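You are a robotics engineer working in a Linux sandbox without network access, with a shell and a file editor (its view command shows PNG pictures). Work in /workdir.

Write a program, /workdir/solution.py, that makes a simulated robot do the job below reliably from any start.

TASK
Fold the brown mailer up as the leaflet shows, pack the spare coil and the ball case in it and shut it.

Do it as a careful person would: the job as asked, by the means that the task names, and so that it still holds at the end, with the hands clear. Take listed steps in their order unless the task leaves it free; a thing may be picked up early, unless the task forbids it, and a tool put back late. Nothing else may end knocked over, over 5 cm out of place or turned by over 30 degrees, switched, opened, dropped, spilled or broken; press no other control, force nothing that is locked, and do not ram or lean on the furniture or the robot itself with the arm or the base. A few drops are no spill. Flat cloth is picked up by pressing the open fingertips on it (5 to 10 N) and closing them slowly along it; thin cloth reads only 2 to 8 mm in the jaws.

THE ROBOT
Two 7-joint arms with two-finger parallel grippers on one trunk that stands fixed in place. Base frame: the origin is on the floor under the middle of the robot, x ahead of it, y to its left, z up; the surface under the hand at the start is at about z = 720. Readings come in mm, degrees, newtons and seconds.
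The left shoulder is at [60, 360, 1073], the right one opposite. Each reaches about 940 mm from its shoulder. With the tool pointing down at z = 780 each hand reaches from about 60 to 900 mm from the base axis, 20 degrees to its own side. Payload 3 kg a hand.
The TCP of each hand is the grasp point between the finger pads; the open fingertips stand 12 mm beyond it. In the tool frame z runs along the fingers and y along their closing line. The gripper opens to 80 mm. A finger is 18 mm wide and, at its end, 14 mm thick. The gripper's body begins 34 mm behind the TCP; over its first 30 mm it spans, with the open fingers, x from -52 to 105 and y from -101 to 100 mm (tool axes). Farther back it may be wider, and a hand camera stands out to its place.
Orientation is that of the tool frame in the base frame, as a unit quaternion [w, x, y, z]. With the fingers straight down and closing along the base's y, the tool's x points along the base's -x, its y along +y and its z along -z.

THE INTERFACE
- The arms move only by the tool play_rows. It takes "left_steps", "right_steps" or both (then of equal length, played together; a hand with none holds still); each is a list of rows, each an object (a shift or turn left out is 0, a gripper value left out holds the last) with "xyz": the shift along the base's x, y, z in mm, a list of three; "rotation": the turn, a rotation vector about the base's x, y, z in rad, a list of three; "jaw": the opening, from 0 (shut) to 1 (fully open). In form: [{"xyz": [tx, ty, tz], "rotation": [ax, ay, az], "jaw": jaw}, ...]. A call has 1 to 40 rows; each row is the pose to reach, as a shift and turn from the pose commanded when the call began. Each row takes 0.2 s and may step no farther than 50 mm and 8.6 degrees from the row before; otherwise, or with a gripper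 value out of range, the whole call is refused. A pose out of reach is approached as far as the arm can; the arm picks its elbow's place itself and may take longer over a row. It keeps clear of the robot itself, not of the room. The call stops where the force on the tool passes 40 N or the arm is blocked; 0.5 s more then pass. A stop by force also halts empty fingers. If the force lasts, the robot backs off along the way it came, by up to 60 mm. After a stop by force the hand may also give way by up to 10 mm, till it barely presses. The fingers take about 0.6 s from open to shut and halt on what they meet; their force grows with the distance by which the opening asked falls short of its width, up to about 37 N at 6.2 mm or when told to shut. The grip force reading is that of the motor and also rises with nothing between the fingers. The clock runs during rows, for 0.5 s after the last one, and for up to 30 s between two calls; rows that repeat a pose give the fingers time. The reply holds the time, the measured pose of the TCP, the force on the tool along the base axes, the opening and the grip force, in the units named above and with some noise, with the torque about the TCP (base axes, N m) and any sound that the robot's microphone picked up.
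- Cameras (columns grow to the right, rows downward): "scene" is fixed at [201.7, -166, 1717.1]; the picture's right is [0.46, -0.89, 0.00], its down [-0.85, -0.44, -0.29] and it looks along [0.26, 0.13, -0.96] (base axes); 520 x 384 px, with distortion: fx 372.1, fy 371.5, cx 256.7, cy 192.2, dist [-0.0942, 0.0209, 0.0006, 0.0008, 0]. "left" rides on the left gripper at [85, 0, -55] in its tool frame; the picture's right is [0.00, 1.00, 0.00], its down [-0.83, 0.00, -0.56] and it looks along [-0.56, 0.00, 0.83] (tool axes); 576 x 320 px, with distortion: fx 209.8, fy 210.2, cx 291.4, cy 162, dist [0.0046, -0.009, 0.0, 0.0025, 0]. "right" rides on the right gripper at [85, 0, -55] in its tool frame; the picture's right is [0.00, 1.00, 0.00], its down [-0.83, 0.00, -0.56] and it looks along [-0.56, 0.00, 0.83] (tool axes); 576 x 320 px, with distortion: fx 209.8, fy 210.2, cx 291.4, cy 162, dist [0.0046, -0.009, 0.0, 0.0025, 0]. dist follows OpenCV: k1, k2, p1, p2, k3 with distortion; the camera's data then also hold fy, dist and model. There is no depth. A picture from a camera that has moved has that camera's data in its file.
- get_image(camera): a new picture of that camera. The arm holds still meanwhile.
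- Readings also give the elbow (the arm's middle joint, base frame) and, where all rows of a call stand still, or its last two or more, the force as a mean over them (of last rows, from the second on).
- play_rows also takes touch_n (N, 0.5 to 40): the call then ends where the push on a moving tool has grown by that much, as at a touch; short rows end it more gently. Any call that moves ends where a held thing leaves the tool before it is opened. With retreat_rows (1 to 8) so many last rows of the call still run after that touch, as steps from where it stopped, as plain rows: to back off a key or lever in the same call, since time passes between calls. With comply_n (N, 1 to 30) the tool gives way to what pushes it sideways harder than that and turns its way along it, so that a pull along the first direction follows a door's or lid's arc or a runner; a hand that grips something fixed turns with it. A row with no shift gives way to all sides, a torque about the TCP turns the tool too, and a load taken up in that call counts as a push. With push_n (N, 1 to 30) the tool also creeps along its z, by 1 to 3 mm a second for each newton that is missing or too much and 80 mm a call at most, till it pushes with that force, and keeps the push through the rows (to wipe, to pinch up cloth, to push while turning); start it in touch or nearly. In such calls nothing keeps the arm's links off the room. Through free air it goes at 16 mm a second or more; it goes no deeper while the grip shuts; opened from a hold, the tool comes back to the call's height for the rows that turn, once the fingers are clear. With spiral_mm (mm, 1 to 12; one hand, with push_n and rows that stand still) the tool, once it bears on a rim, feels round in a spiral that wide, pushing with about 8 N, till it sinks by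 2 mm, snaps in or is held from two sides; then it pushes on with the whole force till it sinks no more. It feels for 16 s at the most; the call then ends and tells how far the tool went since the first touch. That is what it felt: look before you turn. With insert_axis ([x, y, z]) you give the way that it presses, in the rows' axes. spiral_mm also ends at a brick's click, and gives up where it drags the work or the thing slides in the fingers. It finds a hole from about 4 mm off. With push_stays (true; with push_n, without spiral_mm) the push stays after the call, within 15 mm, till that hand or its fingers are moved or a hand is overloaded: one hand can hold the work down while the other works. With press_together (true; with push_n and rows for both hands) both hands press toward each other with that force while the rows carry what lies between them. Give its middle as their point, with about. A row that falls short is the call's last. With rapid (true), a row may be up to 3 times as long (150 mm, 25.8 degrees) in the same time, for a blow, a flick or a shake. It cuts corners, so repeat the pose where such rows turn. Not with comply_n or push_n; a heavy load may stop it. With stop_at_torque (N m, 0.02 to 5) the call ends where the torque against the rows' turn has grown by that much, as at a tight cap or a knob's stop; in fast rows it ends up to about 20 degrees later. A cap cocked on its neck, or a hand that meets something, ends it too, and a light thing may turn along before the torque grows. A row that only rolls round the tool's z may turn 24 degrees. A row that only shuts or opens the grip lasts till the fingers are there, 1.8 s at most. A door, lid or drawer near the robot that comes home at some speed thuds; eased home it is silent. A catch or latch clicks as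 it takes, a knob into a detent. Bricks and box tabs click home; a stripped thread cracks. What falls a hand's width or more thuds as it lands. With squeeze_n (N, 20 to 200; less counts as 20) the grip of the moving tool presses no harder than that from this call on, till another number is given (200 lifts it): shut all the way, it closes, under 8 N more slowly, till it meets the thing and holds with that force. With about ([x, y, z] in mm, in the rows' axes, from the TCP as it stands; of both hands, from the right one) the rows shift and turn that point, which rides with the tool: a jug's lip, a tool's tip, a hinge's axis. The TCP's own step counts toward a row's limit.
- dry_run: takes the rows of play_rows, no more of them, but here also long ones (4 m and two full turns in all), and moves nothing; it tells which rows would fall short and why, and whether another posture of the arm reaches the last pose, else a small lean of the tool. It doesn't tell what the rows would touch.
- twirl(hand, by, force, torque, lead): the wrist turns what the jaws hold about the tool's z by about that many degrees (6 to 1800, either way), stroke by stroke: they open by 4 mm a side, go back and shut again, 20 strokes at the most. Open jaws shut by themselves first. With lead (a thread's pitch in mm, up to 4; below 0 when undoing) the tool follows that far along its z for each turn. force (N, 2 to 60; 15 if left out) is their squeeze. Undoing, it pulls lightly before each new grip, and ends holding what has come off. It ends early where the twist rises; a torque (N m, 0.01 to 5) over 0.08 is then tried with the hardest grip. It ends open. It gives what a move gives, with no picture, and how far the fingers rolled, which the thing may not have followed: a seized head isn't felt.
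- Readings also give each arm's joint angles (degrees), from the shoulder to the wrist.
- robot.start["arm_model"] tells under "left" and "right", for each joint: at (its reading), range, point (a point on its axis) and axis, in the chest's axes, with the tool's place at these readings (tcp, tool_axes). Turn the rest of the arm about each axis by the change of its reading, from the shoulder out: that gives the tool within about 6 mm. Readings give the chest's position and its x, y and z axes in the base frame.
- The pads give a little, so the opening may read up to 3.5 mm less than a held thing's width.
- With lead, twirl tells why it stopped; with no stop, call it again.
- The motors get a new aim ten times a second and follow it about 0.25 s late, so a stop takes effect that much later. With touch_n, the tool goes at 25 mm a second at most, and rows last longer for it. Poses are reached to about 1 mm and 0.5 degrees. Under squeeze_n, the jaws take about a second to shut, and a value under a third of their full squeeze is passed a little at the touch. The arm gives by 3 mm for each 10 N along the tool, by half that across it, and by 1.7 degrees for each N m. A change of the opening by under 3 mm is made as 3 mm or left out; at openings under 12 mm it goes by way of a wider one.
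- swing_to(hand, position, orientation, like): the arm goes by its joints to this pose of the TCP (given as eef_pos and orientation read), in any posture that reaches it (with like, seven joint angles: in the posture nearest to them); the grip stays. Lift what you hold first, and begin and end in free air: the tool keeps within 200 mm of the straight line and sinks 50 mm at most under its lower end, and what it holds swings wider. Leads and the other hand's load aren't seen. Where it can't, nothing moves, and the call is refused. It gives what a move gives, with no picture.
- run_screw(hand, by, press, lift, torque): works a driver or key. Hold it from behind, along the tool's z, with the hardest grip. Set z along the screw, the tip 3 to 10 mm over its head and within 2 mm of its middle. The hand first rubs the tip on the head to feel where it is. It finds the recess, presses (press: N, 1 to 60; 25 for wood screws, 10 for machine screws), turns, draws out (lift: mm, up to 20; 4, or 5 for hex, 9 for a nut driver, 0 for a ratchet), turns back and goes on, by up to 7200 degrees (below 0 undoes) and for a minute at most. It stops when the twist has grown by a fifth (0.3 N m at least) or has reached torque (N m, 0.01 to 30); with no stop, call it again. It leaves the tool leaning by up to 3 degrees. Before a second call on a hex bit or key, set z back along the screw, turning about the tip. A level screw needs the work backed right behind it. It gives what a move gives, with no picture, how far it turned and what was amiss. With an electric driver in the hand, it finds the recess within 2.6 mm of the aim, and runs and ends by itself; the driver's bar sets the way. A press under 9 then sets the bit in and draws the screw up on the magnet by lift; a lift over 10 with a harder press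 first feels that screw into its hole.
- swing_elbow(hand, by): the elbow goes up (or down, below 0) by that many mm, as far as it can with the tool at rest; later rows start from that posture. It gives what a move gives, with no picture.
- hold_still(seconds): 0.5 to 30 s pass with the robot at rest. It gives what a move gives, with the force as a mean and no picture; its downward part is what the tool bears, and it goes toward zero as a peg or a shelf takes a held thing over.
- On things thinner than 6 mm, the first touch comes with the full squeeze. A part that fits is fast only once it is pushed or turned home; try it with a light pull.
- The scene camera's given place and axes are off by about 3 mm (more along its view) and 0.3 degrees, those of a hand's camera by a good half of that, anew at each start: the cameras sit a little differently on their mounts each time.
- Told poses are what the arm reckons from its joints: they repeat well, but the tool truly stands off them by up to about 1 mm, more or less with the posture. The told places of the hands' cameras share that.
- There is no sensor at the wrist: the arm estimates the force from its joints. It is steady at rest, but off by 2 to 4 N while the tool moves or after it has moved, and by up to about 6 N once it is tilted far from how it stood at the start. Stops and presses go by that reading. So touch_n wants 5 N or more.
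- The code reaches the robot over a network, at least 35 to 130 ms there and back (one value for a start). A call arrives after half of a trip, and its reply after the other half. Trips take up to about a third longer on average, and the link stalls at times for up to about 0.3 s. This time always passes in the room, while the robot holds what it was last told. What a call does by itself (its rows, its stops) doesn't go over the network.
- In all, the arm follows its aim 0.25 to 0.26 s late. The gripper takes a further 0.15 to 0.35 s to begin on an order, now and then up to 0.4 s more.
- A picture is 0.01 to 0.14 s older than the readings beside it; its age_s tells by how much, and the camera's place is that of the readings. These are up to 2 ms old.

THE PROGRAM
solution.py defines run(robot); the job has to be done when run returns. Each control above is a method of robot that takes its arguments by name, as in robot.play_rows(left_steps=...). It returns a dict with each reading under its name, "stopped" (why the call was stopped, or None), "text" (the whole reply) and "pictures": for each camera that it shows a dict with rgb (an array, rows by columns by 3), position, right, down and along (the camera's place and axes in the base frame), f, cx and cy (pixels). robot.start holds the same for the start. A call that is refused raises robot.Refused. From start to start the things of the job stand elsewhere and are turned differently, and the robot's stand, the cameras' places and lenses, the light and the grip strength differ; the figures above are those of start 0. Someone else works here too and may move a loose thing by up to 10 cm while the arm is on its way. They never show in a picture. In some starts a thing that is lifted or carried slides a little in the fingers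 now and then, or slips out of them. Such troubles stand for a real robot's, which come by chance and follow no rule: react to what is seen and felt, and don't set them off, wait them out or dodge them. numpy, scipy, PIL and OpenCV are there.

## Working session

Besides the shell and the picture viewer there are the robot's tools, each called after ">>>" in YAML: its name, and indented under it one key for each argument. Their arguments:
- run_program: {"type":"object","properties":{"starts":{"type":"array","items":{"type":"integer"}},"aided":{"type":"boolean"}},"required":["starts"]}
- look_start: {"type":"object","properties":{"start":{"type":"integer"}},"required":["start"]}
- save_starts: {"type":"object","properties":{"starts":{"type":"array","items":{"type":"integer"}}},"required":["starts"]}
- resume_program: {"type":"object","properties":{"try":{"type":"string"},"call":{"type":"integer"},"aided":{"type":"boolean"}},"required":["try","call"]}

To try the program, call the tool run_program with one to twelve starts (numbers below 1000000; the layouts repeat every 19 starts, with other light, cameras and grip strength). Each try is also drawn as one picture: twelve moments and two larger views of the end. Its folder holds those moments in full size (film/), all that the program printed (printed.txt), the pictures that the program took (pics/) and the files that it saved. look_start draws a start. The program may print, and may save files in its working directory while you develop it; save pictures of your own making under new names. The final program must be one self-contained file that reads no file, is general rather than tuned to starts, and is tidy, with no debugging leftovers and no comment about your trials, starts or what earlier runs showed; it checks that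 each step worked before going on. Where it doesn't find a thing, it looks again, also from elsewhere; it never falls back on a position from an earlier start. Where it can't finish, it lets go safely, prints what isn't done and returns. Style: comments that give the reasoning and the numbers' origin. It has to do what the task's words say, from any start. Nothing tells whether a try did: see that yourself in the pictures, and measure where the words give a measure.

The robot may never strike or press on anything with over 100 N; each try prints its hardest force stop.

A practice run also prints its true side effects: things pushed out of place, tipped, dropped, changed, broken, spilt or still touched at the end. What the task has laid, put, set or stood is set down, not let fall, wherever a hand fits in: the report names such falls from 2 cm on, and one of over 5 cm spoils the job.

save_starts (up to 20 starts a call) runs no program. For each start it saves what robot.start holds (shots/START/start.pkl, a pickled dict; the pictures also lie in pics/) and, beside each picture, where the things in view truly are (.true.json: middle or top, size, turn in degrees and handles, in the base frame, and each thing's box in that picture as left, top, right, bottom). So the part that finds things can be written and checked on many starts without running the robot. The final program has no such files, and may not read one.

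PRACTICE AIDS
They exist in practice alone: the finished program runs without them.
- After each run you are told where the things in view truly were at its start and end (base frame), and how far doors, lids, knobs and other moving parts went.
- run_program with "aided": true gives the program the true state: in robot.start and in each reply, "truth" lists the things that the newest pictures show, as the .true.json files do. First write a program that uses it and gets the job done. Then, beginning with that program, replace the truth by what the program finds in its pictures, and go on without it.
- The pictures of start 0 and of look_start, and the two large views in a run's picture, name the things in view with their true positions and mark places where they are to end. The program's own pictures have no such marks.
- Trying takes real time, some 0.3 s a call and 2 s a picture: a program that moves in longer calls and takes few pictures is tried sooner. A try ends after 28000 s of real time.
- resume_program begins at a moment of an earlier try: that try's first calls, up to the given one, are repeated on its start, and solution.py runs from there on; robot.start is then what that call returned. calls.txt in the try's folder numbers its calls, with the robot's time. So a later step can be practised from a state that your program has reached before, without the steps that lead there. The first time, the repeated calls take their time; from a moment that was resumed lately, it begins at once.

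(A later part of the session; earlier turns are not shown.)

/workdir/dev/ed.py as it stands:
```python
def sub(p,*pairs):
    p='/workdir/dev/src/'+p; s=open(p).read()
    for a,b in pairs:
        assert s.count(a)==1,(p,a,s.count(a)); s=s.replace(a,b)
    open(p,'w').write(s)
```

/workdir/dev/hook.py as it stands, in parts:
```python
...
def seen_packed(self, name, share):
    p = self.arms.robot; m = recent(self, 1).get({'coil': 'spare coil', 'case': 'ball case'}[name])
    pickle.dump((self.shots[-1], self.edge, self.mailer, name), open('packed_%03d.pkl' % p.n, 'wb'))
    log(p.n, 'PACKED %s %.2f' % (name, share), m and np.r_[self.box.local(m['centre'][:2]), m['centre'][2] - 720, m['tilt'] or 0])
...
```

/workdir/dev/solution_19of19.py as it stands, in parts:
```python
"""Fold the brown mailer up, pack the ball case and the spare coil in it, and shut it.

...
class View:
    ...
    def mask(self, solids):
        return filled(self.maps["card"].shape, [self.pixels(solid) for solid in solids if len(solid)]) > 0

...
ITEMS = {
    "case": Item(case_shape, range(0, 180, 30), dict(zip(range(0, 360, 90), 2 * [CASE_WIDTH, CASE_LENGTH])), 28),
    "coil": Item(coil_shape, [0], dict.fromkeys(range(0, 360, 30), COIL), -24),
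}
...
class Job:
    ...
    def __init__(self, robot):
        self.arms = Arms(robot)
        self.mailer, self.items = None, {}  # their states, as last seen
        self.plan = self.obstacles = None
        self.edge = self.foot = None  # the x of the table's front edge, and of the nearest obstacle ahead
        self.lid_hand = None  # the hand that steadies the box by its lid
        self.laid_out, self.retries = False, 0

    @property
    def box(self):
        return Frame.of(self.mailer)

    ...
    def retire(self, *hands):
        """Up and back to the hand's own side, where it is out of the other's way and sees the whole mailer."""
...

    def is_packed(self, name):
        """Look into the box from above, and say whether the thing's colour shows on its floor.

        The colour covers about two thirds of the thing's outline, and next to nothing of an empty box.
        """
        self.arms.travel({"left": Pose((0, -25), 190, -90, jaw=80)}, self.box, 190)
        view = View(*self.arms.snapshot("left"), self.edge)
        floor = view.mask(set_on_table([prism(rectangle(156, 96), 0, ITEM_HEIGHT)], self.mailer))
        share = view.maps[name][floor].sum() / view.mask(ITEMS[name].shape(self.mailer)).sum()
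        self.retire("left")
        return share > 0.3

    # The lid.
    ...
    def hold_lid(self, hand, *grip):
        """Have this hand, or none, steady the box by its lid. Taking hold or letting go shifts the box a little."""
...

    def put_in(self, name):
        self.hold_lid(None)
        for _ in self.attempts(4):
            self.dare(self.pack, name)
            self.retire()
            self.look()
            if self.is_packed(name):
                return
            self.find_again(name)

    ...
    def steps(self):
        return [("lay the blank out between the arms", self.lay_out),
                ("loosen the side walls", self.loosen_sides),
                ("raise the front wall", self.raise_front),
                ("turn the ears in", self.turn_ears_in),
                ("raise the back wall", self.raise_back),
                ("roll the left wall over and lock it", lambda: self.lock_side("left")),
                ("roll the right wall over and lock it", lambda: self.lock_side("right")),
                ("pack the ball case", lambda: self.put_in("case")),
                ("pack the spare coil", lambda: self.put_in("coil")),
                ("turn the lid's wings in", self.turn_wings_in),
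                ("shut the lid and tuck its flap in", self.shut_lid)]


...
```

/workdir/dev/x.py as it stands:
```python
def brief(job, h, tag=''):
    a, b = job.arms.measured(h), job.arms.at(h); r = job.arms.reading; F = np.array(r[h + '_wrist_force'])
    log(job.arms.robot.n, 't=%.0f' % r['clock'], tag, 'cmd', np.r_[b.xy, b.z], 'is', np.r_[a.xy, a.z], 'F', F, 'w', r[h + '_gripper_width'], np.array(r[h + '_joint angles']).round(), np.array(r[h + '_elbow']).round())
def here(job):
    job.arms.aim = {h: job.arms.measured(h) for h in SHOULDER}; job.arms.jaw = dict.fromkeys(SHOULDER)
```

```bash
cd /workdir; cp -r dev/src dev/src_19of19; python3 - <<'E'
import sys; sys.path.insert(0,'dev')
from ed import sub
sub('60_shut.py',('''    def is_packed(self, name):
        """Look into the box from above, and say whether the thing's colour shows on its floor.

        The colour covers about two thirds of the thing's outline, and next to nothing of an empty box.
        """
''','''    def look_inside(self):
        """Look into the box from above for each thing's colour, counted in parts of that thing's outline."""
'''),('''        share = view.maps[name][floor].sum() / view.mask(ITEMS[name].shape(self.mailer)).sum()
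        self.retire("left")
        return share > 0.3
''','''        for name, item in ITEMS.items():
            self.inside[name] = view.maps[name][floor].sum() / view.mask(item.shape(self.mailer)).sum()
        self.retire("left")
'''))
sub('70_flow.py',('''    def put_in(self, name):
        self.hold_lid(None)
''','''    def put_in(self, name):
        """A thing adds about two thirds of its outline in its colour.

        Only that gain counts, as the coil's copper winding has the colour of the case.
        """
        before = self.inside[name]
        self.hold_lid(None)
'''),('''            if self.is_packed(name):
''','''            self.look_inside()
            if self.inside[name] > before + 0.25:
'''),('''                ("pack the ball case", lambda: self.put_in("case")),
                ("pack the spare coil", lambda: self.put_in("coil")),
''','''                ("pack the spare coil", lambda: self.put_in("coil")),
                ("pack the ball case", lambda: self.put_in("case")),
'''))
sub('40_look.py',('''        self.laid_out, self.retries = False, 0
''','''        self.inside = dict.fromkeys(ITEMS, 0)  # how much of each thing's colour was last seen in the box
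        self.laid_out, self.retries = False, 0
'''))
sub('10_motion.py',('pack the ball case and the spare coil in it','pack the spare coil and the ball case in it'))
E
python3 build.py final; diff dev/solution_19of19.py solution.py; python3 -c "import solution"; awk 'length>120' solution.py
```

```text
Traceback (most recent call last):
  File "<stdin>", line 3, in <module>
  File "/workdir/dev/ed.py", line 4, in sub
    assert s.count(a)==1,(p,a,s.count(a)); s=s.replace(a,b)
           ^^^^^^^^^^^^^
AssertionError: ('/workdir/dev/src/60_shut.py', '        share = view.maps[name][floor].sum() / view.mask(ITEMS[name].shape(self.mailer)).sum()\n        self.retire("left")\n        return share > 0.3\n', 0)
```

```bash
cd /workdir; sed -n 38,54p dev/src/60_shut.py; cat build.py | head -70
```

```text
        self.go(hand, place.but(z=100))

    def is_packed(self, name):
        """Look into the box from above, and say whether the thing's colour shows on its floor.

        The colour covers about two thirds of the thing's outline, and next to nothing of an empty box.
        """
        self.arms.travel({"left": Pose((0, -25), 190, -90, jaw=80)}, self.box, 190)
        view = View(*self.arms.snapshot("left"), self.edge)
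        floor = view.mask(set_on_table([prism(rectangle(156, 96), 0, ITEM_HEIGHT)], self.mailer))
        share = view.maps[name][floor].sum() / view.mask(ITEMS[name].shape(self.mailer)).sum()
        self.seen_packed(name, share)
        self.retire("left")
        return share > 0.3

    # The lid.

"""build.py [--from RUN CALL] [--cams a,b] stage... : development build;  build.py final : the real one"""
import sys,glob
src=''.join(open(f).read() for f in sorted(glob.glob('dev/src/*.py')))
a=sys.argv[1:]
if a==['final']:
    import re; open('solution.py','w').write(re.sub(r'(?m)^ +self\.(note|seen|seen_item|seen_packed)\(.*\n','',src)); sys.exit()
call,state,cams=0,None,('scene',)
while a[0].startswith('--'):
    if a[0]=='--from':
        call=int(a[2]); state=open(glob.glob('runs/%s*/state_%d.pkl'%(a[1],call))[0],'rb').read(); a=a[3:]
    else: cams=tuple(filter(None,a[1].split(','))); a=a[2:]
open('solution.py','w').write(src+'\nCALL=%d\nSTATE=%r\nCAMS=%r\nSTAGES=%r\n'%(call,state,cams,a)+open('dev/hook.py').read()+open('dev/x.py').read())
```

```bash
cd /workdir; python3 - <<'E'
import sys; sys.path.insert(0,'dev')
from ed import sub
sub('60_shut.py',('''    def is_packed(self, name):
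        """Look into the box from above, and say whether the thing's colour shows on its floor.

        The colour covers about two thirds of the thing's outline, and next to nothing of an empty box.
        """
''','''    def look_inside(self):
        """Look into the box from above for each thing's colour, counted in parts of that thing's outline."""
'''),('''        share = view.maps[name][floor].sum() / view.mask(ITEMS[name].shape(self.mailer)).sum()
        self.seen_packed(name, share)
        self.retire("left")
        return share > 0.3
''','''        for name, item in ITEMS.items():
            self.inside[name] = view.maps[name][floor].sum() / view.mask(item.shape(self.mailer)).sum()
            self.seen_packed(name, self.inside[name])
        self.retire("left")
'''))
sub('70_flow.py',('''    def put_in(self, name):
        self.hold_lid(None)
''','''    def put_in(self, name):
        """A thing adds about two thirds of its outline to the colour seen in the box.

        Only such a gain counts, as the coil's copper winding has the colour of the case.
        """
        before = self.inside[name]
        self.hold_lid(None)
'''),('''            if self.is_packed(name):
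''','''            self.look_inside()
            if self.inside[name] > before + 0.25:
'''),('''                ("pack the ball case", lambda: self.put_in("case")),
                ("pack the spare coil", lambda: self.put_in("coil")),
''','''                ("pack the spare coil", lambda: self.put_in("coil")),
                ("pack the ball case", lambda: self.put_in("case")),
'''))
sub('40_look.py',('''        self.laid_out, self.retries = False, 0
''','''        self.inside = dict.fromkeys(ITEMS, 0)  # how much of each thing's colour was last seen in the box
        self.laid_out, self.retries = False, 0
'''))
sub('10_motion.py',('pack the ball case and the spare coil in it','pack the spare coil and the ball case in it'))
E
python3 build.py final; diff dev/solution_19of19.py solution.py; python3 -c "import solution"; awk 'length>120' solution.py
```

```text
1c1
< """Fold the brown mailer up, pack the ball case and the spare coil in it, and shut it.
---
> """Fold the brown mailer up, pack the spare coil and the ball case in it, and shut it.
599a600
>         self.inside = dict.fromkeys(ITEMS, 0)  # how much of each thing's colour was last seen in the box
1171,1175c1172,1173
<     def is_packed(self, name):
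<         """Look into the box from above, and say whether the thing's colour shows on its floor.
< 
<         The colour covers about two thirds of the thing's outline, and next to nothing of an empty box.
<         """
---
>     def look_inside(self):
>         """Look into the box from above for each thing's colour, counted in parts of that thing's outline."""
1179c1177,1178
<         share = view.maps[name][floor].sum() / view.mask(ITEMS[name].shape(self.mailer)).sum()
---
>         for name, item in ITEMS.items():
>             self.inside[name] = view.maps[name][floor].sum() / view.mask(item.shape(self.mailer)).sum()
1181d1179
<         return share > 0.3
1387a1386,1390
>         """A thing adds about two thirds of its outline to the colour seen in the box.
> 
>         Only such a gain counts, as the coil's copper winding has the colour of the case.
>         """
>         before = self.inside[name]
1393c1396,1397
<             if self.is_packed(name):
---
>             self.look_inside()
>             if self.inside[name] > before + 0.25:
1430d1433
<                 ("pack the ball case", lambda: self.put_in("case")),
1431a1435
>                 ("pack the ball case", lambda: self.put_in("case")),
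```

>>> run_program:
  starts: [200,201,202,203,204,205,206,207,208,209]

```text
start 200: the program ran to its end; ended at 885 s after 418 calls; force stops 1, the hardest at 40 N; side effects: none; picture: runs/092_start200/film.png
truly, at the start (base frame, mm): brown mailer middle [530.0, 34.0, 721.0], turned 170.0 degrees; spare coil middle [583.0, 333.0, 729.0], turned -48.0 degrees; brown mailer inside top [529.0, 30.0, 723.0], turned 170.0 degrees; ball case middle [619.0, -319.0, 729.0], turned 13.0 degrees; brown mailer left lid wing middle [599.0, -145.0, 721.0], turned to 0.0 degrees (shut 90.0, open 0.0); brown mailer tuck flap middle [488.0, -204.0, 721.0], turned to -0.0 degrees (shut 90.0, open 0.0); brown mailer lid middle [502.0, -128.0, 721.0], turned to -0.0 degrees (shut 90.0, open 0.0); brown mailer left back ear middle [622.0, -65.0, 721.0], turned to 0.0 degrees (shut 90.0, open 0.0); brown mailer front wall middle [544.0, 116.0, 721.0], turned to 0.0 degrees (shut 90.0, open 0.0); brown mailer back wall middle [516.0, -48.0, 721.0], turned to -0.0 degrees (shut 90.0, open 0.0); brown mailer right front ear middle [438.0, 133.0, 721.0], turned to -0.0 degrees (shut 90.0, open 0.0); brown mailer right lid wing middle [404.0, -111.0, 721.0], turned to 0.0 degrees (shut 90.0, open 0.0); brown mailer left front ear middle [650.0, 96.0, 721.0], turned to -0.0 degrees (shut 90.0, open 0.0); brown mailer left outer wall middle [647.0, 14.0, 721.0], turned to -0.0 degrees (shut 90.0, open 0.0); brown mailer left wall top middle [681.0, 8.0, 721.0], turned to 0.0 degrees (shut 90.0, open 0.0); brown mailer left inner wall middle [713.0, 2.0, 721.0], turned to 0.0 degrees (shut 90.0, open 0.0)
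truly, at the end (base frame, mm): brown mailer left wall top middle [512.0, 113.0, 783.0], turned to 88.9 degrees (shut 90.0, open 0.0); brown mailer right wall top middle [505.0, -57.0, 783.0], turned to 89.0 degrees (shut 90.0, open 0.0); brown mailer left outer wall middle [512.0, 116.0, 752.0], turned to 89.5 degrees (shut 90.0, open 0.0); brown mailer right outer wall middle [505.0, -60.0, 752.0], turned to 89.5 degrees (shut 90.0, open 0.0); brown mailer left lid wing middle [513.0, 104.0, 758.0], turned to 91.4 degrees (shut 90.0, open 0.0); brown mailer right lid wing middle [507.0, -48.0, 758.0], turned to 92.2 degrees (shut 90.0, open 0.0); brown mailer left inner wall middle [512.0, 109.0, 753.0], turned to 90.4 degrees (shut 90.0, open 0.0); brown mailer right inner wall middle [505.0, -53.0, 753.0], turned to 90.3 degrees (shut 90.0, open 0.0); brown mailer lid middle [509.0, 28.0, 780.0], turned to 91.5 degrees (shut 90.0, open 0.0); brown mailer back wall middle [560.0, 26.0, 752.0], turned to 91.1 degrees (shut 90.0, open 0.0); brown mailer front wall middle [456.0, 30.0, 752.0], turned to 89.3 degrees (shut 90.0, open 0.0)
truly, parts that move: brown mailer left lid wing turns from 90 (shut) to 0 (open) degrees: 0 at the start, 0 to 153.5 on the way, 91.4 at the end; brown mailer tuck flap turns from 90 (shut) to 0 (open) degrees: -0 at the start, -7.3 to 114.6 on the way, 88.1 at the end; brown mailer lid turns from 90 (shut) to 0 (open) degrees: -0 at the start, -3.5 to 91.5 on the way, 91.5 at the end; brown mailer left back ear turns from 90 (shut) to 0 (open) degrees: 0 at the start, 0 to 144.9 on the way, 89.5 at the end; brown mailer front wall turns from 90 (shut) to 0 (open) degrees: 0 at the start, 0 to 146.9 on the way, 89.3 at the end; brown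 mailer back wall turns from 90 (shut) to 0 (open) degrees: -0 at the start, -0 to 91.3 on the way, 91.1 at the end; brown mailer right front ear turns from 90 (shut) to 0 (open) degrees: -0 at the start, -27.9 to 143 on the way, 89.4 at the end; brown mailer right lid wing turns from 90 (shut) to 0 (open) degrees: 0 at the start, 0 to 155.5 on the way, 92.2 at the end
The mailer is folded, packed and shut.

start 201: the program ran to its end; ended at 952 s after 468 calls; force stops 1, the hardest at 40 N; side effects: none; picture: runs/092_start201/film.png
truly, at the start (base frame, mm): brown mailer middle [504.0, -37.0, 721.0], turned 26.0 degrees; spare coil middle [603.0, 268.0, 729.0], turned 33.0 degrees; brown mailer inside top [502.0, -34.0, 723.0], turned 26.0 degrees; ball case middle [537.0, -367.0, 729.0], turned 96.0 degrees; brown mailer right lid wing middle [521.0, 154.0, 721.0], turned to 0.0 degrees (shut 90.0, open 0.0); brown mailer right back ear middle [565.0, 83.0, 721.0], turned to 0.0 degrees (shut 90.0, open 0.0); brown mailer tuck flap middle [398.0, 180.0, 721.0], turned to -0.0 degrees (shut 90.0, open 0.0); brown mailer lid middle [432.0, 111.0, 721.0], turned to -0.0 degrees (shut 90.0, open 0.0); brown mailer left front ear middle [442.0, -158.0, 721.0], turned to -0.0 degrees (shut 90.0, open 0.0); brown mailer back wall middle [467.0, 38.0, 721.0], turned to -0.0 degrees (shut 90.0, open 0.0); brown mailer right wall top middle [641.0, 30.0, 721.0], turned to 0.0 degrees (shut 90.0, open 0.0); brown mailer right inner wall middle [671.0, 44.0, 721.0], turned to 0.0 degrees (shut 90.0, open 0.0); brown mailer right outer wall middle [611.0, 15.0, 721.0], turned to -0.0 degrees (shut 90.0, open 0.0); brown mailer front wall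 middle [540.0, -112.0, 721.0], turned to 0.0 degrees (shut 90.0, open 0.0); brown mailer left wall top middle [366.0, -104.0, 721.0], turned to -0.0 degrees (shut 90.0, open 0.0); brown mailer left inner wall middle [336.0, -119.0, 721.0], turned to -0.0 degrees (shut 90.0, open 0.0)
truly, at the end (base frame, mm): brown mailer left wall top middle [514.0, 114.0, 783.0], turned to 88.4 degrees (shut 90.0, open 0.0); brown mailer right wall top middle [506.0, -57.0, 783.0], turned to 88.8 degrees (shut 90.0, open 0.0); brown mailer left outer wall middle [514.0, 117.0, 752.0], turned to 89.5 degrees (shut 90.0, open 0.0); brown mailer left lid wing middle [515.0, 104.0, 758.0], turned to 92.1 degrees (shut 90.0, open 0.0); brown mailer right outer wall middle [506.0, -60.0, 752.0], turned to 89.5 degrees (shut 90.0, open 0.0); brown mailer right lid wing middle [507.0, -48.0, 758.0], turned to 91.8 degrees (shut 90.0, open 0.0); brown mailer left inner wall middle [514.0, 110.0, 753.0], turned to 91.0 degrees (shut 90.0, open 0.0); brown mailer right inner wall middle [506.0, -53.0, 753.0], turned to 90.5 degrees (shut 90.0, open 0.0); brown mailer lid middle [510.0, 28.0, 780.0], turned to 91.5 degrees (shut 90.0, open 0.0); brown mailer back wall middle [562.0, 26.0, 752.0], turned to 91.1 degrees (shut 90.0, open 0.0); brown mailer front wall middle [457.0, 31.0, 752.0], turned to 89.3 degrees (shut 90.0, open 0.0)
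truly, parts that move: brown mailer right lid wing turns from 90 (shut) to 0 (open) degrees: 0 at the start, 0 to 154.1 on the way, 91.8 at the end; brown mailer right back ear turns from 90 (shut) to 0 (open) degrees: 0 at the start, 0 to 146.6 on the way, 89.5 at the end; brown mailer tuck flap turns from 90 (shut) to 0 (open) degrees: -0 at the start, -6.1 to 117 on the way, 88.1 at the end; brown mailer lid turns from 90 (shut) to 0 (open) degrees: -0 at the start, -3.2 to 91.5 on the way, 91.5 at the end; brown mailer left front ear turns from 90 (shut) to 0 (open) degrees: -0 at the start, -25 to 142.5 on the way, 89.5 at the end; brown mailer back wall turns from 90 (shut) to 0 (open) degrees: -0 at the start, -0 to 91.3 on the way, 91.1 at the end; brown mailer right wall top turns from 90 (shut) to 0 (open) degrees: 0 at the start, -0.7 to 90.4 on the way, 88.8 at the end; brown mailer right inner wall turns from 90 (shut) to 0 (open) degrees: 0 at the start, 0 to 137.2 on the way, 90.5 at the end
Trouble: stopped in row 7 (left hand): the held thing left the tool; the commanded pose is now the measured one.
The mailer is folded, packed and shut.

start 202: the program ran to its end; ended at 905 s after 432 calls; force stops 1, the hardest at 40 N; side effects: none; picture: runs/092_start202/film.png
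truly, at the start (base frame, mm): brown mailer middle [412.0, 16.0, 721.0], turned -78.0 degrees; spare coil middle [576.0, 246.0, 729.0], turned 111.0 degrees; brown mailer inside top [416.0, 16.0, 723.0], turned -78.0 degrees; ball case middle [616.0, -269.0, 729.0], turned 99.0 degrees; brown mailer left lid wing middle [553.0, 147.0, 721.0], turned to 0.0 degrees (shut 90.0, open 0.0); brown mailer left back ear middle [470.0, 138.0, 721.0], turned to 0.0 degrees (shut 90.0, open 0.0); brown mailer left inner wall middle [374.0, 198.0, 721.0], turned to 0.0 degrees (shut 90.0, open 0.0); brown mailer left wall top middle [381.0, 165.0, 721.0], turned to 0.0 degrees (shut 90.0, open 0.0); brown mailer lid middle [573.0, 50.0, 721.0], turned to -0.0 degrees (shut 90.0, open 0.0); brown mailer tuck flap middle [649.0, 66.0, 721.0], turned to -0.0 degrees (shut 90.0, open 0.0); brown mailer right inner wall middle [451.0, -167.0, 721.0], turned to 0.0 degrees (shut 90.0, open 0.0); brown mailer left outer wall middle [388.0, 132.0, 721.0], turned to -0.0 degrees (shut 90.0, open 0.0); filament spool middle [820.0, -415.0, 752.0], turned -90.0 degrees; brown mailer back wall middle [494.0, 33.0, 721.0], turned to -0.0 degrees (shut 90.0, open 0.0); brown mailer right wall top middle [444.0, -134.0, 721.0], turned to 0.0 degrees (shut 90.0, open 0.0); brown mailer right back ear middle [515.0, -73.0, 721.0], turned to 0.0 degrees (shut 90.0, open 0.0)
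truly, at the end (base frame, mm): brown mailer right wall top middle [509.0, -53.0, 783.0], turned to 88.3 degrees (shut 90.0, open 0.0); brown mailer left wall top middle [513.0, 117.0, 783.0], turned to 89.4 degrees (shut 90.0, open 0.0); brown mailer right outer wall middle [509.0, -57.0, 752.0], turned to 89.5 degrees (shut 90.0, open 0.0); brown mailer right lid wing middle [510.0, -44.0, 758.0], turned to 93.2 degrees (shut 90.0, open 0.0); brown mailer left outer wall middle [514.0, 120.0, 752.0], turned to 89.5 degrees (shut 90.0, open 0.0); brown mailer left lid wing middle [515.0, 108.0, 758.0], turned to 91.2 degrees (shut 90.0, open 0.0); brown mailer right inner wall middle [509.0, -50.0, 753.0], turned to 91.0 degrees (shut 90.0, open 0.0); brown mailer left inner wall middle [513.0, 113.0, 753.0], turned to 89.9 degrees (shut 90.0, open 0.0); brown mailer lid middle [512.0, 32.0, 781.0], turned to 91.3 degrees (shut 90.0, open 0.0); brown mailer back wall middle [563.0, 30.0, 752.0], turned to 90.9 degrees (shut 90.0, open 0.0); brown mailer front wall middle [458.0, 33.0, 752.0], turned to 89.4 degrees (shut 90.0, open 0.0); leaflet middle [821.0, -16.0, 853.0], turned -92.0 degrees
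truly, parts that move: brown mailer left lid wing turns from 90 (shut) to 0 (open) degrees: 0 at the start, 0 to 153.8 on the way, 91.2 at the end; brown mailer left back ear turns from 90 (shut) to 0 (open) degrees: 0 at the start, 0 to 145.8 on the way, 89.5 at the end; brown mailer left inner wall turns from 90 (shut) to 0 (open) degrees: 0 at the start, 0 to 131 on the way, 89.9 at the end; brown mailer left wall top turns from 90 (shut) to 0 (open) degrees: 0 at the start, -1 to 91.3 on the way, 89.4 at the end; brown mailer lid turns from 90 (shut) to 0 (open) degrees: -0 at the start, -4.2 to 91.3 on the way, 91.3 at the end; brown mailer tuck flap turns from 90 (shut) to 0 (open) degrees: -0 at the start, -8 to 113.8 on the way, 88.3 at the end; brown mailer right inner wall turns from 90 (shut) to 0 (open) degrees: 0 at the start, 0 to 138.1 on the way, 91 at the end; brown mailer left outer wall turns from 90 (shut) to 0 (open) degrees: -0 at the start, -2.4 to 90.5 on the way, 89.5 at the end
The mailer is folded, packed and shut.

start 203: the program ran to its end; ended at 1015 s after 485 calls; force stops 2, the hardest at 40 N; side effects: none; picture: runs/092_start203/film.png
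truly, at the start (base frame, mm): brown mailer middle [593.0, 75.0, 721.0], turned -132.0 degrees; spare coil middle [721.0, 412.0, 729.0], turned -151.0 degrees; brown mailer inside top [596.0, 72.0, 723.0], turned -132.0 degrees; ball case middle [704.0, -171.0, 729.0], turned 99.0 degrees; brown mailer right lid wing middle [650.0, -109.0, 721.0], turned to 0.0 degrees (shut 90.0, open 0.0); brown mailer right back ear middle [582.0, -60.0, 721.0], turned to 0.0 degrees (shut 90.0, open 0.0); brown mailer lid middle [716.0, -34.0, 721.0], turned to -0.0 degrees (shut 90.0, open 0.0); brown mailer tuck flap middle [774.0, -86.0, 721.0], turned to -0.0 degrees (shut 90.0, open 0.0); brown mailer back wall middle [655.0, 20.0, 721.0], turned to -0.0 degrees (shut 90.0, open 0.0); brown mailer right wall top middle [491.0, -39.0, 721.0], turned to 0.0 degrees (shut 90.0, open 0.0); brown mailer right outer wall middle [514.0, -14.0, 721.0], turned to -0.0 degrees (shut 90.0, open 0.0); brown mailer right inner wall middle [469.0, -64.0, 721.0], turned to 0.0 degrees (shut 90.0, open 0.0); brown mailer left front ear middle [604.0, 210.0, 721.0], turned to -0.0 degrees (shut 90.0, open 0.0); brown mailer front wall middle [531.0, 130.0, 721.0], turned to 0.0 degrees (shut 90.0, open 0.0); brown mailer left lid wing middle [782.0, 40.0, 721.0], turned to 0.0 degrees (shut 90.0, open 0.0); brown mailer left back ear middle [726.0, 102.0, 721.0], turned to 0.0 degrees (shut 90.0, open 0.0)
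truly, at the end (base frame, mm): brown mailer left wall top middle [556.0, 110.0, 783.0], turned to 88.6 degrees (shut 90.0, open 0.0); brown mailer right wall top middle [548.0, -60.0, 783.0], turned to 88.4 degrees (shut 90.0, open 0.0); brown mailer left outer wall middle [556.0, 114.0, 752.0], turned to 89.5 degrees (shut 90.0, open 0.0); brown mailer left lid wing middle [557.0, 101.0, 758.0], turned to 93.4 degrees (shut 90.0, open 0.0); brown mailer left inner wall middle [556.0, 107.0, 753.0], turned to 90.8 degrees (shut 90.0, open 0.0); brown mailer right outer wall middle [548.0, -63.0, 752.0], turned to 89.5 degrees (shut 90.0, open 0.0); brown mailer right lid wing middle [550.0, -51.0, 758.0], turned to 91.3 degrees (shut 90.0, open 0.0); brown mailer right inner wall middle [548.0, -56.0, 753.0], turned to 91.0 degrees (shut 90.0, open 0.0); brown mailer lid middle [552.0, 25.0, 780.0], turned to 91.5 degrees (shut 90.0, open 0.0); brown mailer front wall middle [499.0, 28.0, 752.0], turned to 89.3 degrees (shut 90.0, open 0.0); brown mailer back wall middle [604.0, 23.0, 752.0], turned to 91.1 degrees (shut 90.0, open 0.0)
truly, parts that move: brown mailer right lid wing turns from 90 (shut) to 0 (open) degrees: 0 at the start, 0 to 153.1 on the way, 91.3 at the end; brown mailer right back ear turns from 90 (shut) to 0 (open) degrees: 0 at the start, 0 to 145.4 on the way, 89.4 at the end; brown mailer lid turns from 90 (shut) to 0 (open) degrees: -0 at the start, -3.1 to 91.5 on the way, 91.5 at the end; brown mailer tuck flap turns from 90 (shut) to 0 (open) degrees: -0 at the start, -8.7 to 116.3 on the way, 88.1 at the end; brown mailer back wall turns from 90 (shut) to 0 (open) degrees: -0 at the start, -0 to 91.3 on the way, 91.1 at the end;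 brown mailer right wall top turns from 90 (shut) to 0 (open) degrees: 0 at the start, -1 to 90.1 on the way, 88.4 at the end; brown mailer right outer wall turns from 90 (shut) to 0 (open) degrees: -0 at the start, -0.1 to 90.5 on the way, 89.5 at the end; brown mailer right inner wall turns from 90 (shut) to 0 (open) degrees: 0 at the start, 0 to 137.1 on the way, 91 at the end
Trouble: the case is not between the fingers.
The mailer is folded, packed and shut.

start 204: the program ran to its end; ended at 916 s after 447 calls; force stops 1, the hardest at 40 N; side effects: none; picture: runs/092_start204/film.png
truly, at the start (base frame, mm): brown mailer middle [573.0, 5.0, 721.0], turned -142.0 degrees; spare coil middle [497.0, 309.0, 729.0], turned 108.0 degrees; brown mailer inside top [576.0, 2.0, 723.0], turned -142.0 degrees; ball case middle [630.0, -276.0, 729.0], turned 145.0 degrees; brown mailer right lid wing middle [597.0, -186.0, 721.0], turned to 0.0 degrees (shut 90.0, open 0.0); brown mailer right back ear middle [538.0, -126.0, 721.0], turned to 0.0 degrees (shut 90.0, open 0.0); brown mailer left front ear middle [608.0, 136.0, 721.0], turned to -0.0 degrees (shut 90.0, open 0.0); brown mailer lid middle [675.0, -125.0, 721.0], turned to -0.0 degrees (shut 90.0, open 0.0); brown mailer tuck flap middle [723.0, -186.0, 721.0], turned to -0.0 degrees (shut 90.0, open 0.0); brown mailer back wall middle [624.0, -61.0, 721.0], turned to -0.0 degrees (shut 90.0, open 0.0); brown mailer right outer wall middle [479.0, -69.0, 721.0], turned to -0.0 degrees (shut 90.0, open 0.0); brown mailer right wall top middle [453.0, -90.0, 721.0], turned to 0.0 degrees (shut 90.0, open 0.0); brown mailer front wall middle [522.0, 70.0, 721.0], turned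 to 0.0 degrees (shut 90.0, open 0.0); brown mailer left wall top middle [693.0, 99.0, 721.0], turned to 0.0 degrees (shut 90.0, open 0.0); brown mailer left inner wall middle [720.0, 120.0, 721.0], turned to 0.0 degrees (shut 90.0, open 0.0); brown mailer left outer wall middle [667.0, 78.0, 721.0], turned to -0.0 degrees (shut 90.0, open 0.0)
truly, at the end (base frame, mm): brown mailer right wall top middle [525.0, -55.0, 783.0], turned to 89.5 degrees (shut 90.0, open 0.0); brown mailer left wall top middle [536.0, 115.0, 783.0], turned to 88.6 degrees (shut 90.0, open 0.0); brown mailer right outer wall middle [525.0, -58.0, 752.0], turned to 89.5 degrees (shut 90.0, open 0.0); brown mailer right lid wing middle [527.0, -46.0, 758.0], turned to 91.8 degrees (shut 90.0, open 0.0); brown mailer left outer wall middle [536.0, 118.0, 752.0], turned to 89.5 degrees (shut 90.0, open 0.0); brown mailer left lid wing middle [537.0, 106.0, 758.0], turned to 91.3 degrees (shut 90.0, open 0.0); brown mailer right inner wall middle [525.0, -51.0, 753.0], turned to 89.8 degrees (shut 90.0, open 0.0); brown mailer left inner wall middle [536.0, 111.0, 753.0], turned to 90.8 degrees (shut 90.0, open 0.0); brown mailer lid middle [531.0, 30.0, 780.0], turned to 91.5 degrees (shut 90.0, open 0.0); brown mailer front wall middle [478.0, 33.0, 752.0], turned to 89.3 degrees (shut 90.0, open 0.0); brown mailer back wall middle [582.0, 26.0, 752.0], turned to 91.1 degrees (shut 90.0, open 0.0)
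truly, parts that move: brown mailer right lid wing turns from 90 (shut) to 0 (open) degrees: 0 at the start, 0 to 154.5 on the way, 91.8 at the end; brown mailer right back ear turns from 90 (shut) to 0 (open) degrees: 0 at the start, 0 to 146 on the way, 89.5 at the end; brown mailer left front ear turns from 90 (shut) to 0 (open) degrees: -0 at the start, -44.2 to 142.6 on the way, 89.4 at the end; brown mailer lid turns from 90 (shut) to 0 (open) degrees: -0 at the start, -3 to 91.5 on the way, 91.5 at the end; brown mailer tuck flap turns from 90 (shut) to 0 (open) degrees: -0 at the start, -8.4 to 114.8 on the way, 88.1 at the end; brown mailer back wall turns from 90 (shut) to 0 (open) degrees: -0 at the start, -0 to 91.3 on the way, 91.1 at the end; brown mailer right outer wall turns from 90 (shut) to 0 (open) degrees: -0 at the start, -0.2 to 90.5 on the way, 89.5 at the end; brown mailer right wall top turns from 90 (shut) to 0 (open) degrees: 0 at the start, -0.4 to 91 on the way, 89.5 at the end
The mailer is folded, packed and shut.

start 205: the program ran to its end; ended at 906 s after 450 calls; force stops 0; side effects: none; picture: runs/092_start205/film.png
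truly, at the start (base frame, mm): brown mailer middle [491.0, 86.0, 721.0], turned -125.0 degrees; spare coil middle [633.0, 281.0, 729.0], turned -51.0 degrees; brown mailer inside top [494.0, 84.0, 723.0], turned -125.0 degrees; ball case middle [600.0, -195.0, 729.0], turned -172.0 degrees; brown mailer left front ear middle [487.0, 222.0, 721.0], turned to -0.0 degrees (shut 90.0, open 0.0); brown mailer left outer wall middle [560.0, 183.0, 721.0], turned to -0.0 degrees (shut 90.0, open 0.0); brown mailer left wall top middle [579.0, 211.0, 721.0], turned to 0.0 degrees (shut 90.0, open 0.0); brown mailer left inner wall middle [599.0, 238.0, 721.0], turned to 0.0 degrees (shut 90.0, open 0.0); brown mailer front wall middle [423.0, 134.0, 721.0], turned to 0.0 degrees (shut 90.0, open 0.0); brown mailer left back ear middle [620.0, 127.0, 721.0], turned to 0.0 degrees (shut 90.0, open 0.0); brown mailer right lid wing middle [568.0, -90.0, 721.0], turned to 0.0 degrees (shut 90.0, open 0.0); brown mailer back wall middle [559.0, 38.0, 721.0], turned to -0.0 degrees (shut 90.0, open 0.0); brown mailer right front ear middle [362.0, 45.0, 721.0], turned to -0.0 degrees (shut 90.0, open 0.0); brown mailer right back ear middle [495.0, -49.0, 721.0], turned to 0.0 degrees (shut 90.0, open 0.0); brown mailer right outer wall middle [422.0, -11.0, 721.0], turned to -0.0 degrees (shut 90.0, open 0.0); brown mailer left lid wing middle [683.0, 72.0, 721.0], turned to 0.0 degrees (shut 90.0, open 0.0)
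truly, at the end (base frame, mm): brown mailer middle [586.0, 167.0, 721.0], turned -178.0 degrees; spare coil middle [585.0, 141.0, 732.0], turned -88.0 degrees; brown mailer inside top [587.0, 163.0, 723.0], turned -178.0 degrees; ball case middle [557.0, 173.0, 744.0], turned 95.0 degrees; brown mailer right wall top middle [501.0, 163.0, 783.0], turned to 88.8 degrees (shut 90.0, open 0.0); brown mailer right lid wing middle [490.0, 94.0, 831.0], turned to -7.5 degrees (shut 90.0, open 0.0); brown mailer lid middle [589.0, 101.0, 832.0], turned to -14.8 degrees (shut 90.0, open 0.0); brown mailer right inner wall middle [505.0, 163.0, 753.0], turned to 90.5 degrees (shut 90.0, open 0.0); brown mailer right outer wall middle [498.0, 163.0, 752.0], turned to 89.5 degrees (shut 90.0, open 0.0); brown mailer tuck flap middle [590.0, 81.0, 907.0], turned to 0.9 degrees (shut 90.0, open 0.0); brown mailer front wall middle [584.0, 219.0, 752.0], turned to 89.6 degrees (shut 90.0, open 0.0); brown mailer back wall middle [589.0, 114.0, 752.0], turned to 89.8 degrees (shut 90.0, open 0.0); brown mailer left wall top middle [671.0, 170.0, 783.0], turned to 88.8 degrees (shut 90.0, open 0.0); brown mailer left inner wall middle [668.0, 170.0, 753.0], turned to 90.5 degrees (shut 90.0, open 0.0); brown mailer left lid wing middle [688.0, 105.0, 832.0], turned to 0.3 degrees (shut 90.0, open 0.0); brown mailer left outer wall middle [675.0, 170.0, 752.0], turned to 89.5 degrees (shut 90.0, open 0.0)
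truly, parts that move: brown mailer left front ear turns from 90 (shut) to 0 (open) degrees: -0 at the start, -35.7 to 142.8 on the way, 89.5 at the end; brown mailer left outer wall turns from 90 (shut) to 0 (open) degrees: -0 at the start, -1.1 to 90.5 on the way, 89.5 at the end; brown mailer left wall top turns from 90 (shut) to 0 (open) degrees: 0 at the start, -0.5 to 90.5 on the way, 88.8 at the end; brown mailer left inner wall turns from 90 (shut) to 0 (open) degrees: 0 at the start, 0 to 128.7 on the way, 90.5 at the end; brown mailer front wall turns from 90 (shut) to 0 (open) degrees: 0 at the start, 0 to 148.8 on the way, 89.6 at the end; brown mailer left back ear turns from 90 (shut) to 0 (open) degrees: 0 at the start, 0 to 145.6 on the way, 89.5 at the end; brown mailer right lid wing turns from 90 (shut) to 0 (open) degrees: 0 at the start, -7.5 to 0.3 on the way, -7.5 at the end; brown mailer back wall turns from 90 (shut) to 0 (open) degrees: -0 at the start, -0 to 91.3 on the way, 89.8 at the end
Trouble: stopped in row 10 (right hand): the held thing left the tool; the commanded pose is now the measured one.
Could not pack the ball case: a hand could not reach its place.
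Not done: pack the ball case; turn the lid's wings in; shut the lid and tuck its flap in.

start 206: the program ran to its end; ended at 943 s after 457 calls; force stops 1, the hardest at 40 N; side effects: none; picture: runs/092_start206/film.png
truly, at the start (base frame, mm): brown mailer middle [635.0, -32.0, 721.0], turned 71.0 degrees; spare coil middle [893.0, 382.0, 729.0], turned 63.0 degrees; brown mailer inside top [631.0, -31.0, 723.0], turned 71.0 degrees; ball case middle [795.0, -177.0, 729.0], turned -162.0 degrees; brown mailer left inner wall middle [574.0, -208.0, 721.0], turned to 0.0 degrees (shut 90.0, open 0.0); brown mailer left wall top middle [585.0, -177.0, 721.0], turned to 0.0 degrees (shut 90.0, open 0.0); brown mailer left back ear middle [523.0, -108.0, 721.0], turned to 0.0 degrees (shut 90.0, open 0.0); brown mailer left outer wall middle [596.0, -145.0, 721.0], turned to -0.0 degrees (shut 90.0, open 0.0); brown mailer left lid wing middle [447.0, -72.0, 721.0], turned to 0.0 degrees (shut 90.0, open 0.0); brown mailer left front ear middle [677.0, -161.0, 721.0], turned to -0.0 degrees (shut 90.0, open 0.0); brown mailer back wall middle [557.0, -5.0, 721.0], turned to -0.0 degrees (shut 90.0, open 0.0); brown mailer lid middle [480.0, 22.0, 721.0], turned to -0.0 degrees (shut 90.0, open 0.0); brown mailer front wall middle [713.0, -59.0, 721.0], turned to 0.0 degrees (shut 90.0, open 0.0); brown mailer tuck flap middle [407.0, 47.0, 721.0], turned to -0.0 degrees (shut 90.0, open 0.0)
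truly, at the end (base frame, mm): brown mailer left wall top middle [547.0, 108.0, 783.0], turned to 88.3 degrees (shut 90.0, open 0.0); brown mailer right wall top middle [535.0, -62.0, 783.0], turned to 88.6 degrees (shut 90.0, open 0.0); brown mailer left outer wall middle [548.0, 111.0, 752.0], turned to 89.5 degrees (shut 90.0, open 0.0); brown mailer left lid wing middle [548.0, 98.0, 758.0], turned to 92.7 degrees (shut 90.0, open 0.0); brown mailer right outer wall middle [534.0, -66.0, 752.0], turned to 89.5 degrees (shut 90.0, open 0.0); brown mailer left inner wall middle [547.0, 104.0, 753.0], turned to 91.0 degrees (shut 90.0, open 0.0); brown mailer right lid wing middle [537.0, -53.0, 758.0], turned to 92.3 degrees (shut 90.0, open 0.0); brown mailer right inner wall middle [535.0, -59.0, 753.0], turned to 90.7 degrees (shut 90.0, open 0.0); brown mailer lid middle [541.0, 23.0, 780.0], turned to 91.5 degrees (shut 90.0, open 0.0); brown mailer front wall middle [488.0, 27.0, 752.0], turned to 89.3 degrees (shut 90.0, open 0.0); brown mailer back wall middle [593.0, 19.0, 752.0], turned to 91.1 degrees (shut 90.0, open 0.0)
truly, parts that move: brown mailer left inner wall turns from 90 (shut) to 0 (open) degrees: 0 at the start, 0 to 131.3 on the way, 91 at the end; brown mailer left wall top turns from 90 (shut) to 0 (open) degrees: 0 at the start, -1 to 90.1 on the way, 88.3 at the end; brown mailer left back ear turns from 90 (shut) to 0 (open) degrees: 0 at the start, 0 to 144.9 on the way, 89.5 at the end; brown mailer left outer wall turns from 90 (shut) to 0 (open) degrees: -0 at the start, -1 to 90.5 on the way, 89.5 at the end; brown mailer left lid wing turns from 90 (shut) to 0 (open) degrees: 0 at the start, 0 to 155.9 on the way, 92.7 at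 the end; brown mailer left front ear turns from 90 (shut) to 0 (open) degrees: -0 at the start, -28.1 to 143.5 on the way, 89.4 at the end; brown mailer back wall turns from 90 (shut) to 0 (open) degrees: -0 at the start, -0 to 91.3 on the way, 91.1 at the end; brown mailer lid turns from 90 (shut) to 0 (open) degrees: -0 at the start, -0.6 to 91.5 on the way, 91.5 at the end
The mailer is folded, packed and shut.

start 207: the program ran to its end; ended at 908 s after 436 calls; force stops 2, the hardest at 43 N; side effects: none; picture: runs/092_start207/film.png
truly, at the start (base frame, mm): brown mailer middle [377.0, 141.0, 721.0], turned -85.0 degrees; spare coil middle [579.0, 300.0, 729.0], turned -76.0 degrees; brown mailer inside top [381.0, 141.0, 723.0], turned -85.0 degrees; ball case middle [642.0, -284.0, 729.0], turned 172.0 degrees; leaflet middle [782.0, 22.0, 853.0], turned -95.0 degrees; brown mailer left inner wall middle [359.0, 326.0, 721.0], turned to 0.0 degrees (shut 90.0, open 0.0); brown mailer left back ear middle [448.0, 256.0, 721.0], turned to 0.0 degrees (shut 90.0, open 0.0); brown mailer left wall top middle [362.0, 293.0, 721.0], turned to 0.0 degrees (shut 90.0, open 0.0); brown mailer left outer wall middle [366.0, 259.0, 721.0], turned to -0.0 degrees (shut 90.0, open 0.0); brown mailer left lid wing middle [531.0, 255.0, 721.0], turned to 0.0 degrees (shut 90.0, open 0.0); brown mailer right lid wing middle [550.0, 58.0, 721.0], turned to 0.0 degrees (shut 90.0, open 0.0); filament spool middle [820.0, -415.0, 752.0], turned -90.0 degrees; brown mailer right back ear middle [468.0, 41.0, 721.0], turned to 0.0 degrees (shut 90.0, open 0.0); brown mailer right inner wall middle [395.0, -44.0, 721.0], turned to 0.0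 degrees (shut 90.0, open 0.0); brown mailer left front ear middle [285.0, 241.0, 721.0], turned to -0.0 degrees (shut 90.0, open 0.0); brown mailer back wall middle [460.0, 149.0, 721.0], turned to -0.0 degrees (shut 90.0, open 0.0)
truly, at the end (base frame, mm): brown mailer left wall top middle [474.0, 112.0, 783.0], turned to 88.8 degrees (shut 90.0, open 0.0); brown mailer right wall top middle [461.0, -58.0, 783.0], turned to 88.6 degrees (shut 90.0, open 0.0); brown mailer left outer wall middle [474.0, 115.0, 752.0], turned to 89.5 degrees (shut 90.0, open 0.0); brown mailer left lid wing middle [474.0, 103.0, 758.0], turned to 92.9 degrees (shut 90.0, open 0.0); brown mailer right outer wall middle [461.0, -61.0, 752.0], turned to 89.5 degrees (shut 90.0, open 0.0); brown mailer right lid wing middle [463.0, -49.0, 758.0], turned to 92.1 degrees (shut 90.0, open 0.0); brown mailer left inner wall middle [473.0, 108.0, 753.0], turned to 90.5 degrees (shut 90.0, open 0.0); brown mailer right inner wall middle [461.0, -54.0, 753.0], turned to 90.7 degrees (shut 90.0, open 0.0); brown mailer lid middle [468.0, 27.0, 780.0], turned to 91.5 degrees (shut 90.0, open 0.0); brown mailer back wall middle [519.0, 23.0, 752.0], turned to 91.1 degrees (shut 90.0, open 0.0); brown mailer front wall middle [415.0, 31.0, 752.0], turned to 89.3 degrees (shut 90.0, open 0.0); leaflet middle [782.0, 22.0, 853.0], turned -95.0 degrees
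truly, parts that move: brown mailer left inner wall turns from 90 (shut) to 0 (open) degrees: 0 at the start, 0 to 133.5 on the way, 90.5 at the end; brown mailer left back ear turns from 90 (shut) to 0 (open) degrees: 0 at the start, 0 to 145.6 on the way, 89.5 at the end; brown mailer left wall top turns from 90 (shut) to 0 (open) degrees: 0 at the start, -0.7 to 90.8 on the way, 88.8 at the end; brown mailer left outer wall turns from 90 (shut) to 0 (open) degrees: -0 at the start, -1.5 to 90.5 on the way, 89.5 at the end; brown mailer left lid wing turns from 90 (shut) to 0 (open) degrees: 0 at the start, 0 to 156.4 on the way, 92.9 at the end; brown mailer right lid wing turns from 90 (shut) to 0 (open) degrees: 0 at the start, 0 to 155.2 on the way, 92.1 at the end; brown mailer right back ear turns from 90 (shut) to 0 (open) degrees: 0 at the start, 0 to 146.3 on the way, 89.5 at the end; brown mailer right inner wall turns from 90 (shut) to 0 (open) degrees: 0 at the start, 0 to 136.7 on the way, 90.7 at the end
Trouble: the coil is not between the fingers.
The mailer is folded, packed and shut.

start 208: the program ran to its end; ended at 923 s after 433 calls; force stops 1, the hardest at 40 N; side effects: none; picture: runs/092_start208/film.png
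truly, at the start (base frame, mm): brown mailer middle [485.0, 96.0, 721.0], turned 116.0 degrees; spare coil middle [576.0, 362.0, 729.0], turned -66.0 degrees; brown mailer inside top [482.0, 94.0, 723.0], turned 116.0 degrees; ball case middle [702.0, -296.0, 729.0], turned 25.0 degrees; brown mailer left inner wall middle [566.0, -72.0, 721.0], turned to 0.0 degrees (shut 90.0, open 0.0); brown mailer left wall top middle [552.0, -42.0, 721.0], turned to 0.0 degrees (shut 90.0, open 0.0); brown mailer left back ear middle [459.0, -37.0, 721.0], turned to 0.0 degrees (shut 90.0, open 0.0); brown mailer left outer wall middle [537.0, -12.0, 721.0], turned to -0.0 degrees (shut 90.0, open 0.0); brown mailer right front ear middle [512.0, 228.0, 721.0], turned to -0.0 degrees (shut 90.0, open 0.0); brown mailer left lid wing middle [380.0, -65.0, 721.0], turned to 0.0 degrees (shut 90.0, open 0.0); brown mailer front wall middle [560.0, 132.0, 721.0], turned to 0.0 degrees (shut 90.0, open 0.0); brown mailer right outer wall middle [434.0, 203.0, 721.0], turned to 0.0 degrees (shut 90.0, open 0.0); brown mailer right wall top middle [419.0, 233.0, 721.0], turned to 0.0 degrees (shut 90.0, open 0.0); brown mailer left front ear middle [606.0, 34.0, 721.0], turned to -0.0 degrees (shut 90.0, open 0.0); brown mailer right inner wall middle [405.0, 263.0, 721.0], turned to 0.0 degrees (shut 90.0, open 0.0); brown mailer back wall middle [411.0, 59.0, 721.0], turned to -0.0 degrees (shut 90.0, open 0.0)
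truly, at the end (base frame, mm): brown mailer left wall top middle [502.0, 109.0, 783.0], turned to 87.9 degrees (shut 90.0, open 0.0); brown mailer right wall top middle [501.0, -61.0, 783.0], turned to 89.0 degrees (shut 90.0, open 0.0); brown mailer left outer wall middle [502.0, 113.0, 752.0], turned to 89.5 degrees (shut 90.0, open 0.0); brown mailer right outer wall middle [501.0, -64.0, 752.0], turned to 89.5 degrees (shut 90.0, open 0.0); brown mailer right lid wing middle [503.0, -52.0, 758.0], turned to 91.0 degrees (shut 90.0, open 0.0); brown mailer left lid wing middle [504.0, 100.0, 758.0], turned to 92.4 degrees (shut 90.0, open 0.0); brown mailer left inner wall middle [502.0, 106.0, 753.0], turned to 91.4 degrees (shut 90.0, open 0.0); brown mailer right inner wall middle [501.0, -57.0, 753.0], turned to 90.3 degrees (shut 90.0, open 0.0); brown mailer lid middle [502.0, 24.0, 780.0], turned to 91.5 degrees (shut 90.0, open 0.0); brown mailer back wall middle [554.0, 24.0, 752.0], turned to 91.1 degrees (shut 90.0, open 0.0); brown mailer front wall middle [449.0, 24.0, 752.0], turned to 89.3 degrees (shut 90.0, open 0.0)
truly, parts that move: brown mailer left inner wall turns from 90 (shut) to 0 (open) degrees: 0 at the start, 0 to 131 on the way, 91.4 at the end; brown mailer left wall top turns from 90 (shut) to 0 (open) degrees: 0 at the start, -0.7 to 89.8 on the way, 87.9 at the end; brown mailer left back ear turns from 90 (shut) to 0 (open) degrees: 0 at the start, 0 to 146.5 on the way, 89.5 at the end; brown mailer left outer wall turns from 90 (shut) to 0 (open) degrees: -0 at the start, -0.6 to 90.5 on the way, 89.5 at the end; brown mailer right front ear turns from 90 (shut) to 0 (open) degrees: -0 at the start, -35.2 to 142.4 on the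 way, 89.4 at the end; brown mailer left lid wing turns from 90 (shut) to 0 (open) degrees: 0 at the start, 0 to 155.3 on the way, 92.4 at the end; brown mailer front wall turns from 90 (shut) to 0 (open) degrees: 0 at the start, 0 to 148.6 on the way, 89.3 at the end; brown mailer right outer wall turns from 90 (shut) to 0 (open) degrees: 0 at the start, -1.4 to 90.5 on the way, 89.5 at the end
The mailer is folded, packed and shut.

start 209: the program ran to its end; ended at 897 s after 433 calls; force stops 0; side effects: none; picture: runs/092_start209/film.png
truly, at the start (base frame, mm): brown mailer middle [381.0, -62.0, 721.0], turned -98.0 degrees; spare coil middle [616.0, 227.0, 729.0], turned 70.0 degrees; brown mailer inside top [385.0, -62.0, 723.0], turned -98.0 degrees; ball case middle [493.0, -387.0, 729.0], turned -76.0 degrees; brown mailer right lid wing middle [531.0, -182.0, 721.0], turned to 0.0 degrees (shut 90.0, open 0.0); brown mailer left lid wing middle [557.0, 15.0, 721.0], turned to 0.0 degrees (shut 90.0, open 0.0); brown mailer right back ear middle [447.0, -179.0, 721.0], turned to 0.0 degrees (shut 90.0, open 0.0); brown mailer left back ear middle [476.0, 35.0, 721.0], turned to 0.0 degrees (shut 90.0, open 0.0); brown mailer right inner wall middle [356.0, -246.0, 721.0], turned to 0.0 degrees (shut 90.0, open 0.0); leaflet middle [806.0, -38.0, 853.0], turned -97.0 degrees; brown mailer left inner wall middle [405.0, 123.0, 721.0], turned to 0.0 degrees (shut 90.0, open 0.0); brown mailer right wall top middle [361.0, -213.0, 721.0], turned to 0.0 degrees (shut 90.0, open 0.0); brown mailer left wall top middle [401.0, 90.0, 721.0], turned to 0.0 degrees (shut 90.0, open 0.0); brown mailer right outer wall middle [365.0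, -180.0, 721.0], turned to -0.0 degrees (shut 90.0, open 0.0); brown mailer left outer wall middle [396.0, 56.0, 721.0], turned to -0.0 degrees (shut 90.0, open 0.0); brown mailer lid middle [544.0, -83.0, 721.0], turned to -0.0 degrees (shut 90.0, open 0.0)
truly, at the end (base frame, mm): brown mailer left wall top middle [478.0, 116.0, 783.0], turned to 89.0 degrees (shut 90.0, open 0.0); brown mailer right wall top middle [465.0, -54.0, 783.0], turned to 89.1 degrees (shut 90.0, open 0.0); brown mailer left outer wall middle [479.0, 119.0, 752.0], turned to 89.5 degrees (shut 90.0, open 0.0); brown mailer left lid wing middle [479.0, 108.0, 758.0], turned to 90.0 degrees (shut 90.0, open 0.0); brown mailer right outer wall middle [465.0, -57.0, 752.0], turned to 89.5 degrees (shut 90.0, open 0.0); brown mailer right lid wing middle [467.0, -45.0, 758.0], turned to 92.1 degrees (shut 90.0, open 0.0); brown mailer left inner wall middle [478.0, 112.0, 753.0], turned to 90.3 degrees (shut 90.0, open 0.0); brown mailer right inner wall middle [466.0, -50.0, 753.0], turned to 90.2 degrees (shut 90.0, open 0.0); brown mailer lid middle [472.0, 31.0, 780.0], turned to 91.5 degrees (shut 90.0, open 0.0); brown mailer back wall middle [524.0, 27.0, 752.0], turned to 91.1 degrees (shut 90.0, open 0.0); brown mailer front wall middle [419.0, 35.0, 752.0], turned to 89.3 degrees (shut 90.0, open 0.0); leaflet middle [806.0, -38.0, 853.0], turned -97.0 degrees
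truly, parts that move: brown mailer right lid wing turns from 90 (shut) to 0 (open) degrees: 0 at the start, 0 to 155 on the way, 92.1 at the end; brown mailer left lid wing turns from 90 (shut) to 0 (open) degrees: 0 at the start, 0 to 151.4 on the way, 90 at the end; brown mailer right back ear turns from 90 (shut) to 0 (open) degrees: 0 at the start, 0 to 146.2 on the way, 89.5 at the end; brown mailer left back ear turns from 90 (shut) to 0 (open) degrees: 0 at the start, 0 to 145.5 on the way, 89.5 at the end; brown mailer right inner wall turns from 90 (shut) to 0 (open) degrees: 0 at the start, 0 to 138.4 on the way, 90.2 at the end; brown mailer left inner wall turns from 90 (shut) to 0 (open) degrees: 0 at the start, 0 to 133 on the way, 90.3 at the end; brown mailer right wall top turns from 90 (shut) to 0 (open) degrees: 0 at the start, -0.8 to 90.5 on the way, 89.1 at the end; brown mailer left wall top turns from 90 (shut) to 0 (open) degrees: 0 at the start, -1 to 90.7 on the way, 89 at the end
The mailer is folded, packed and shut.
```

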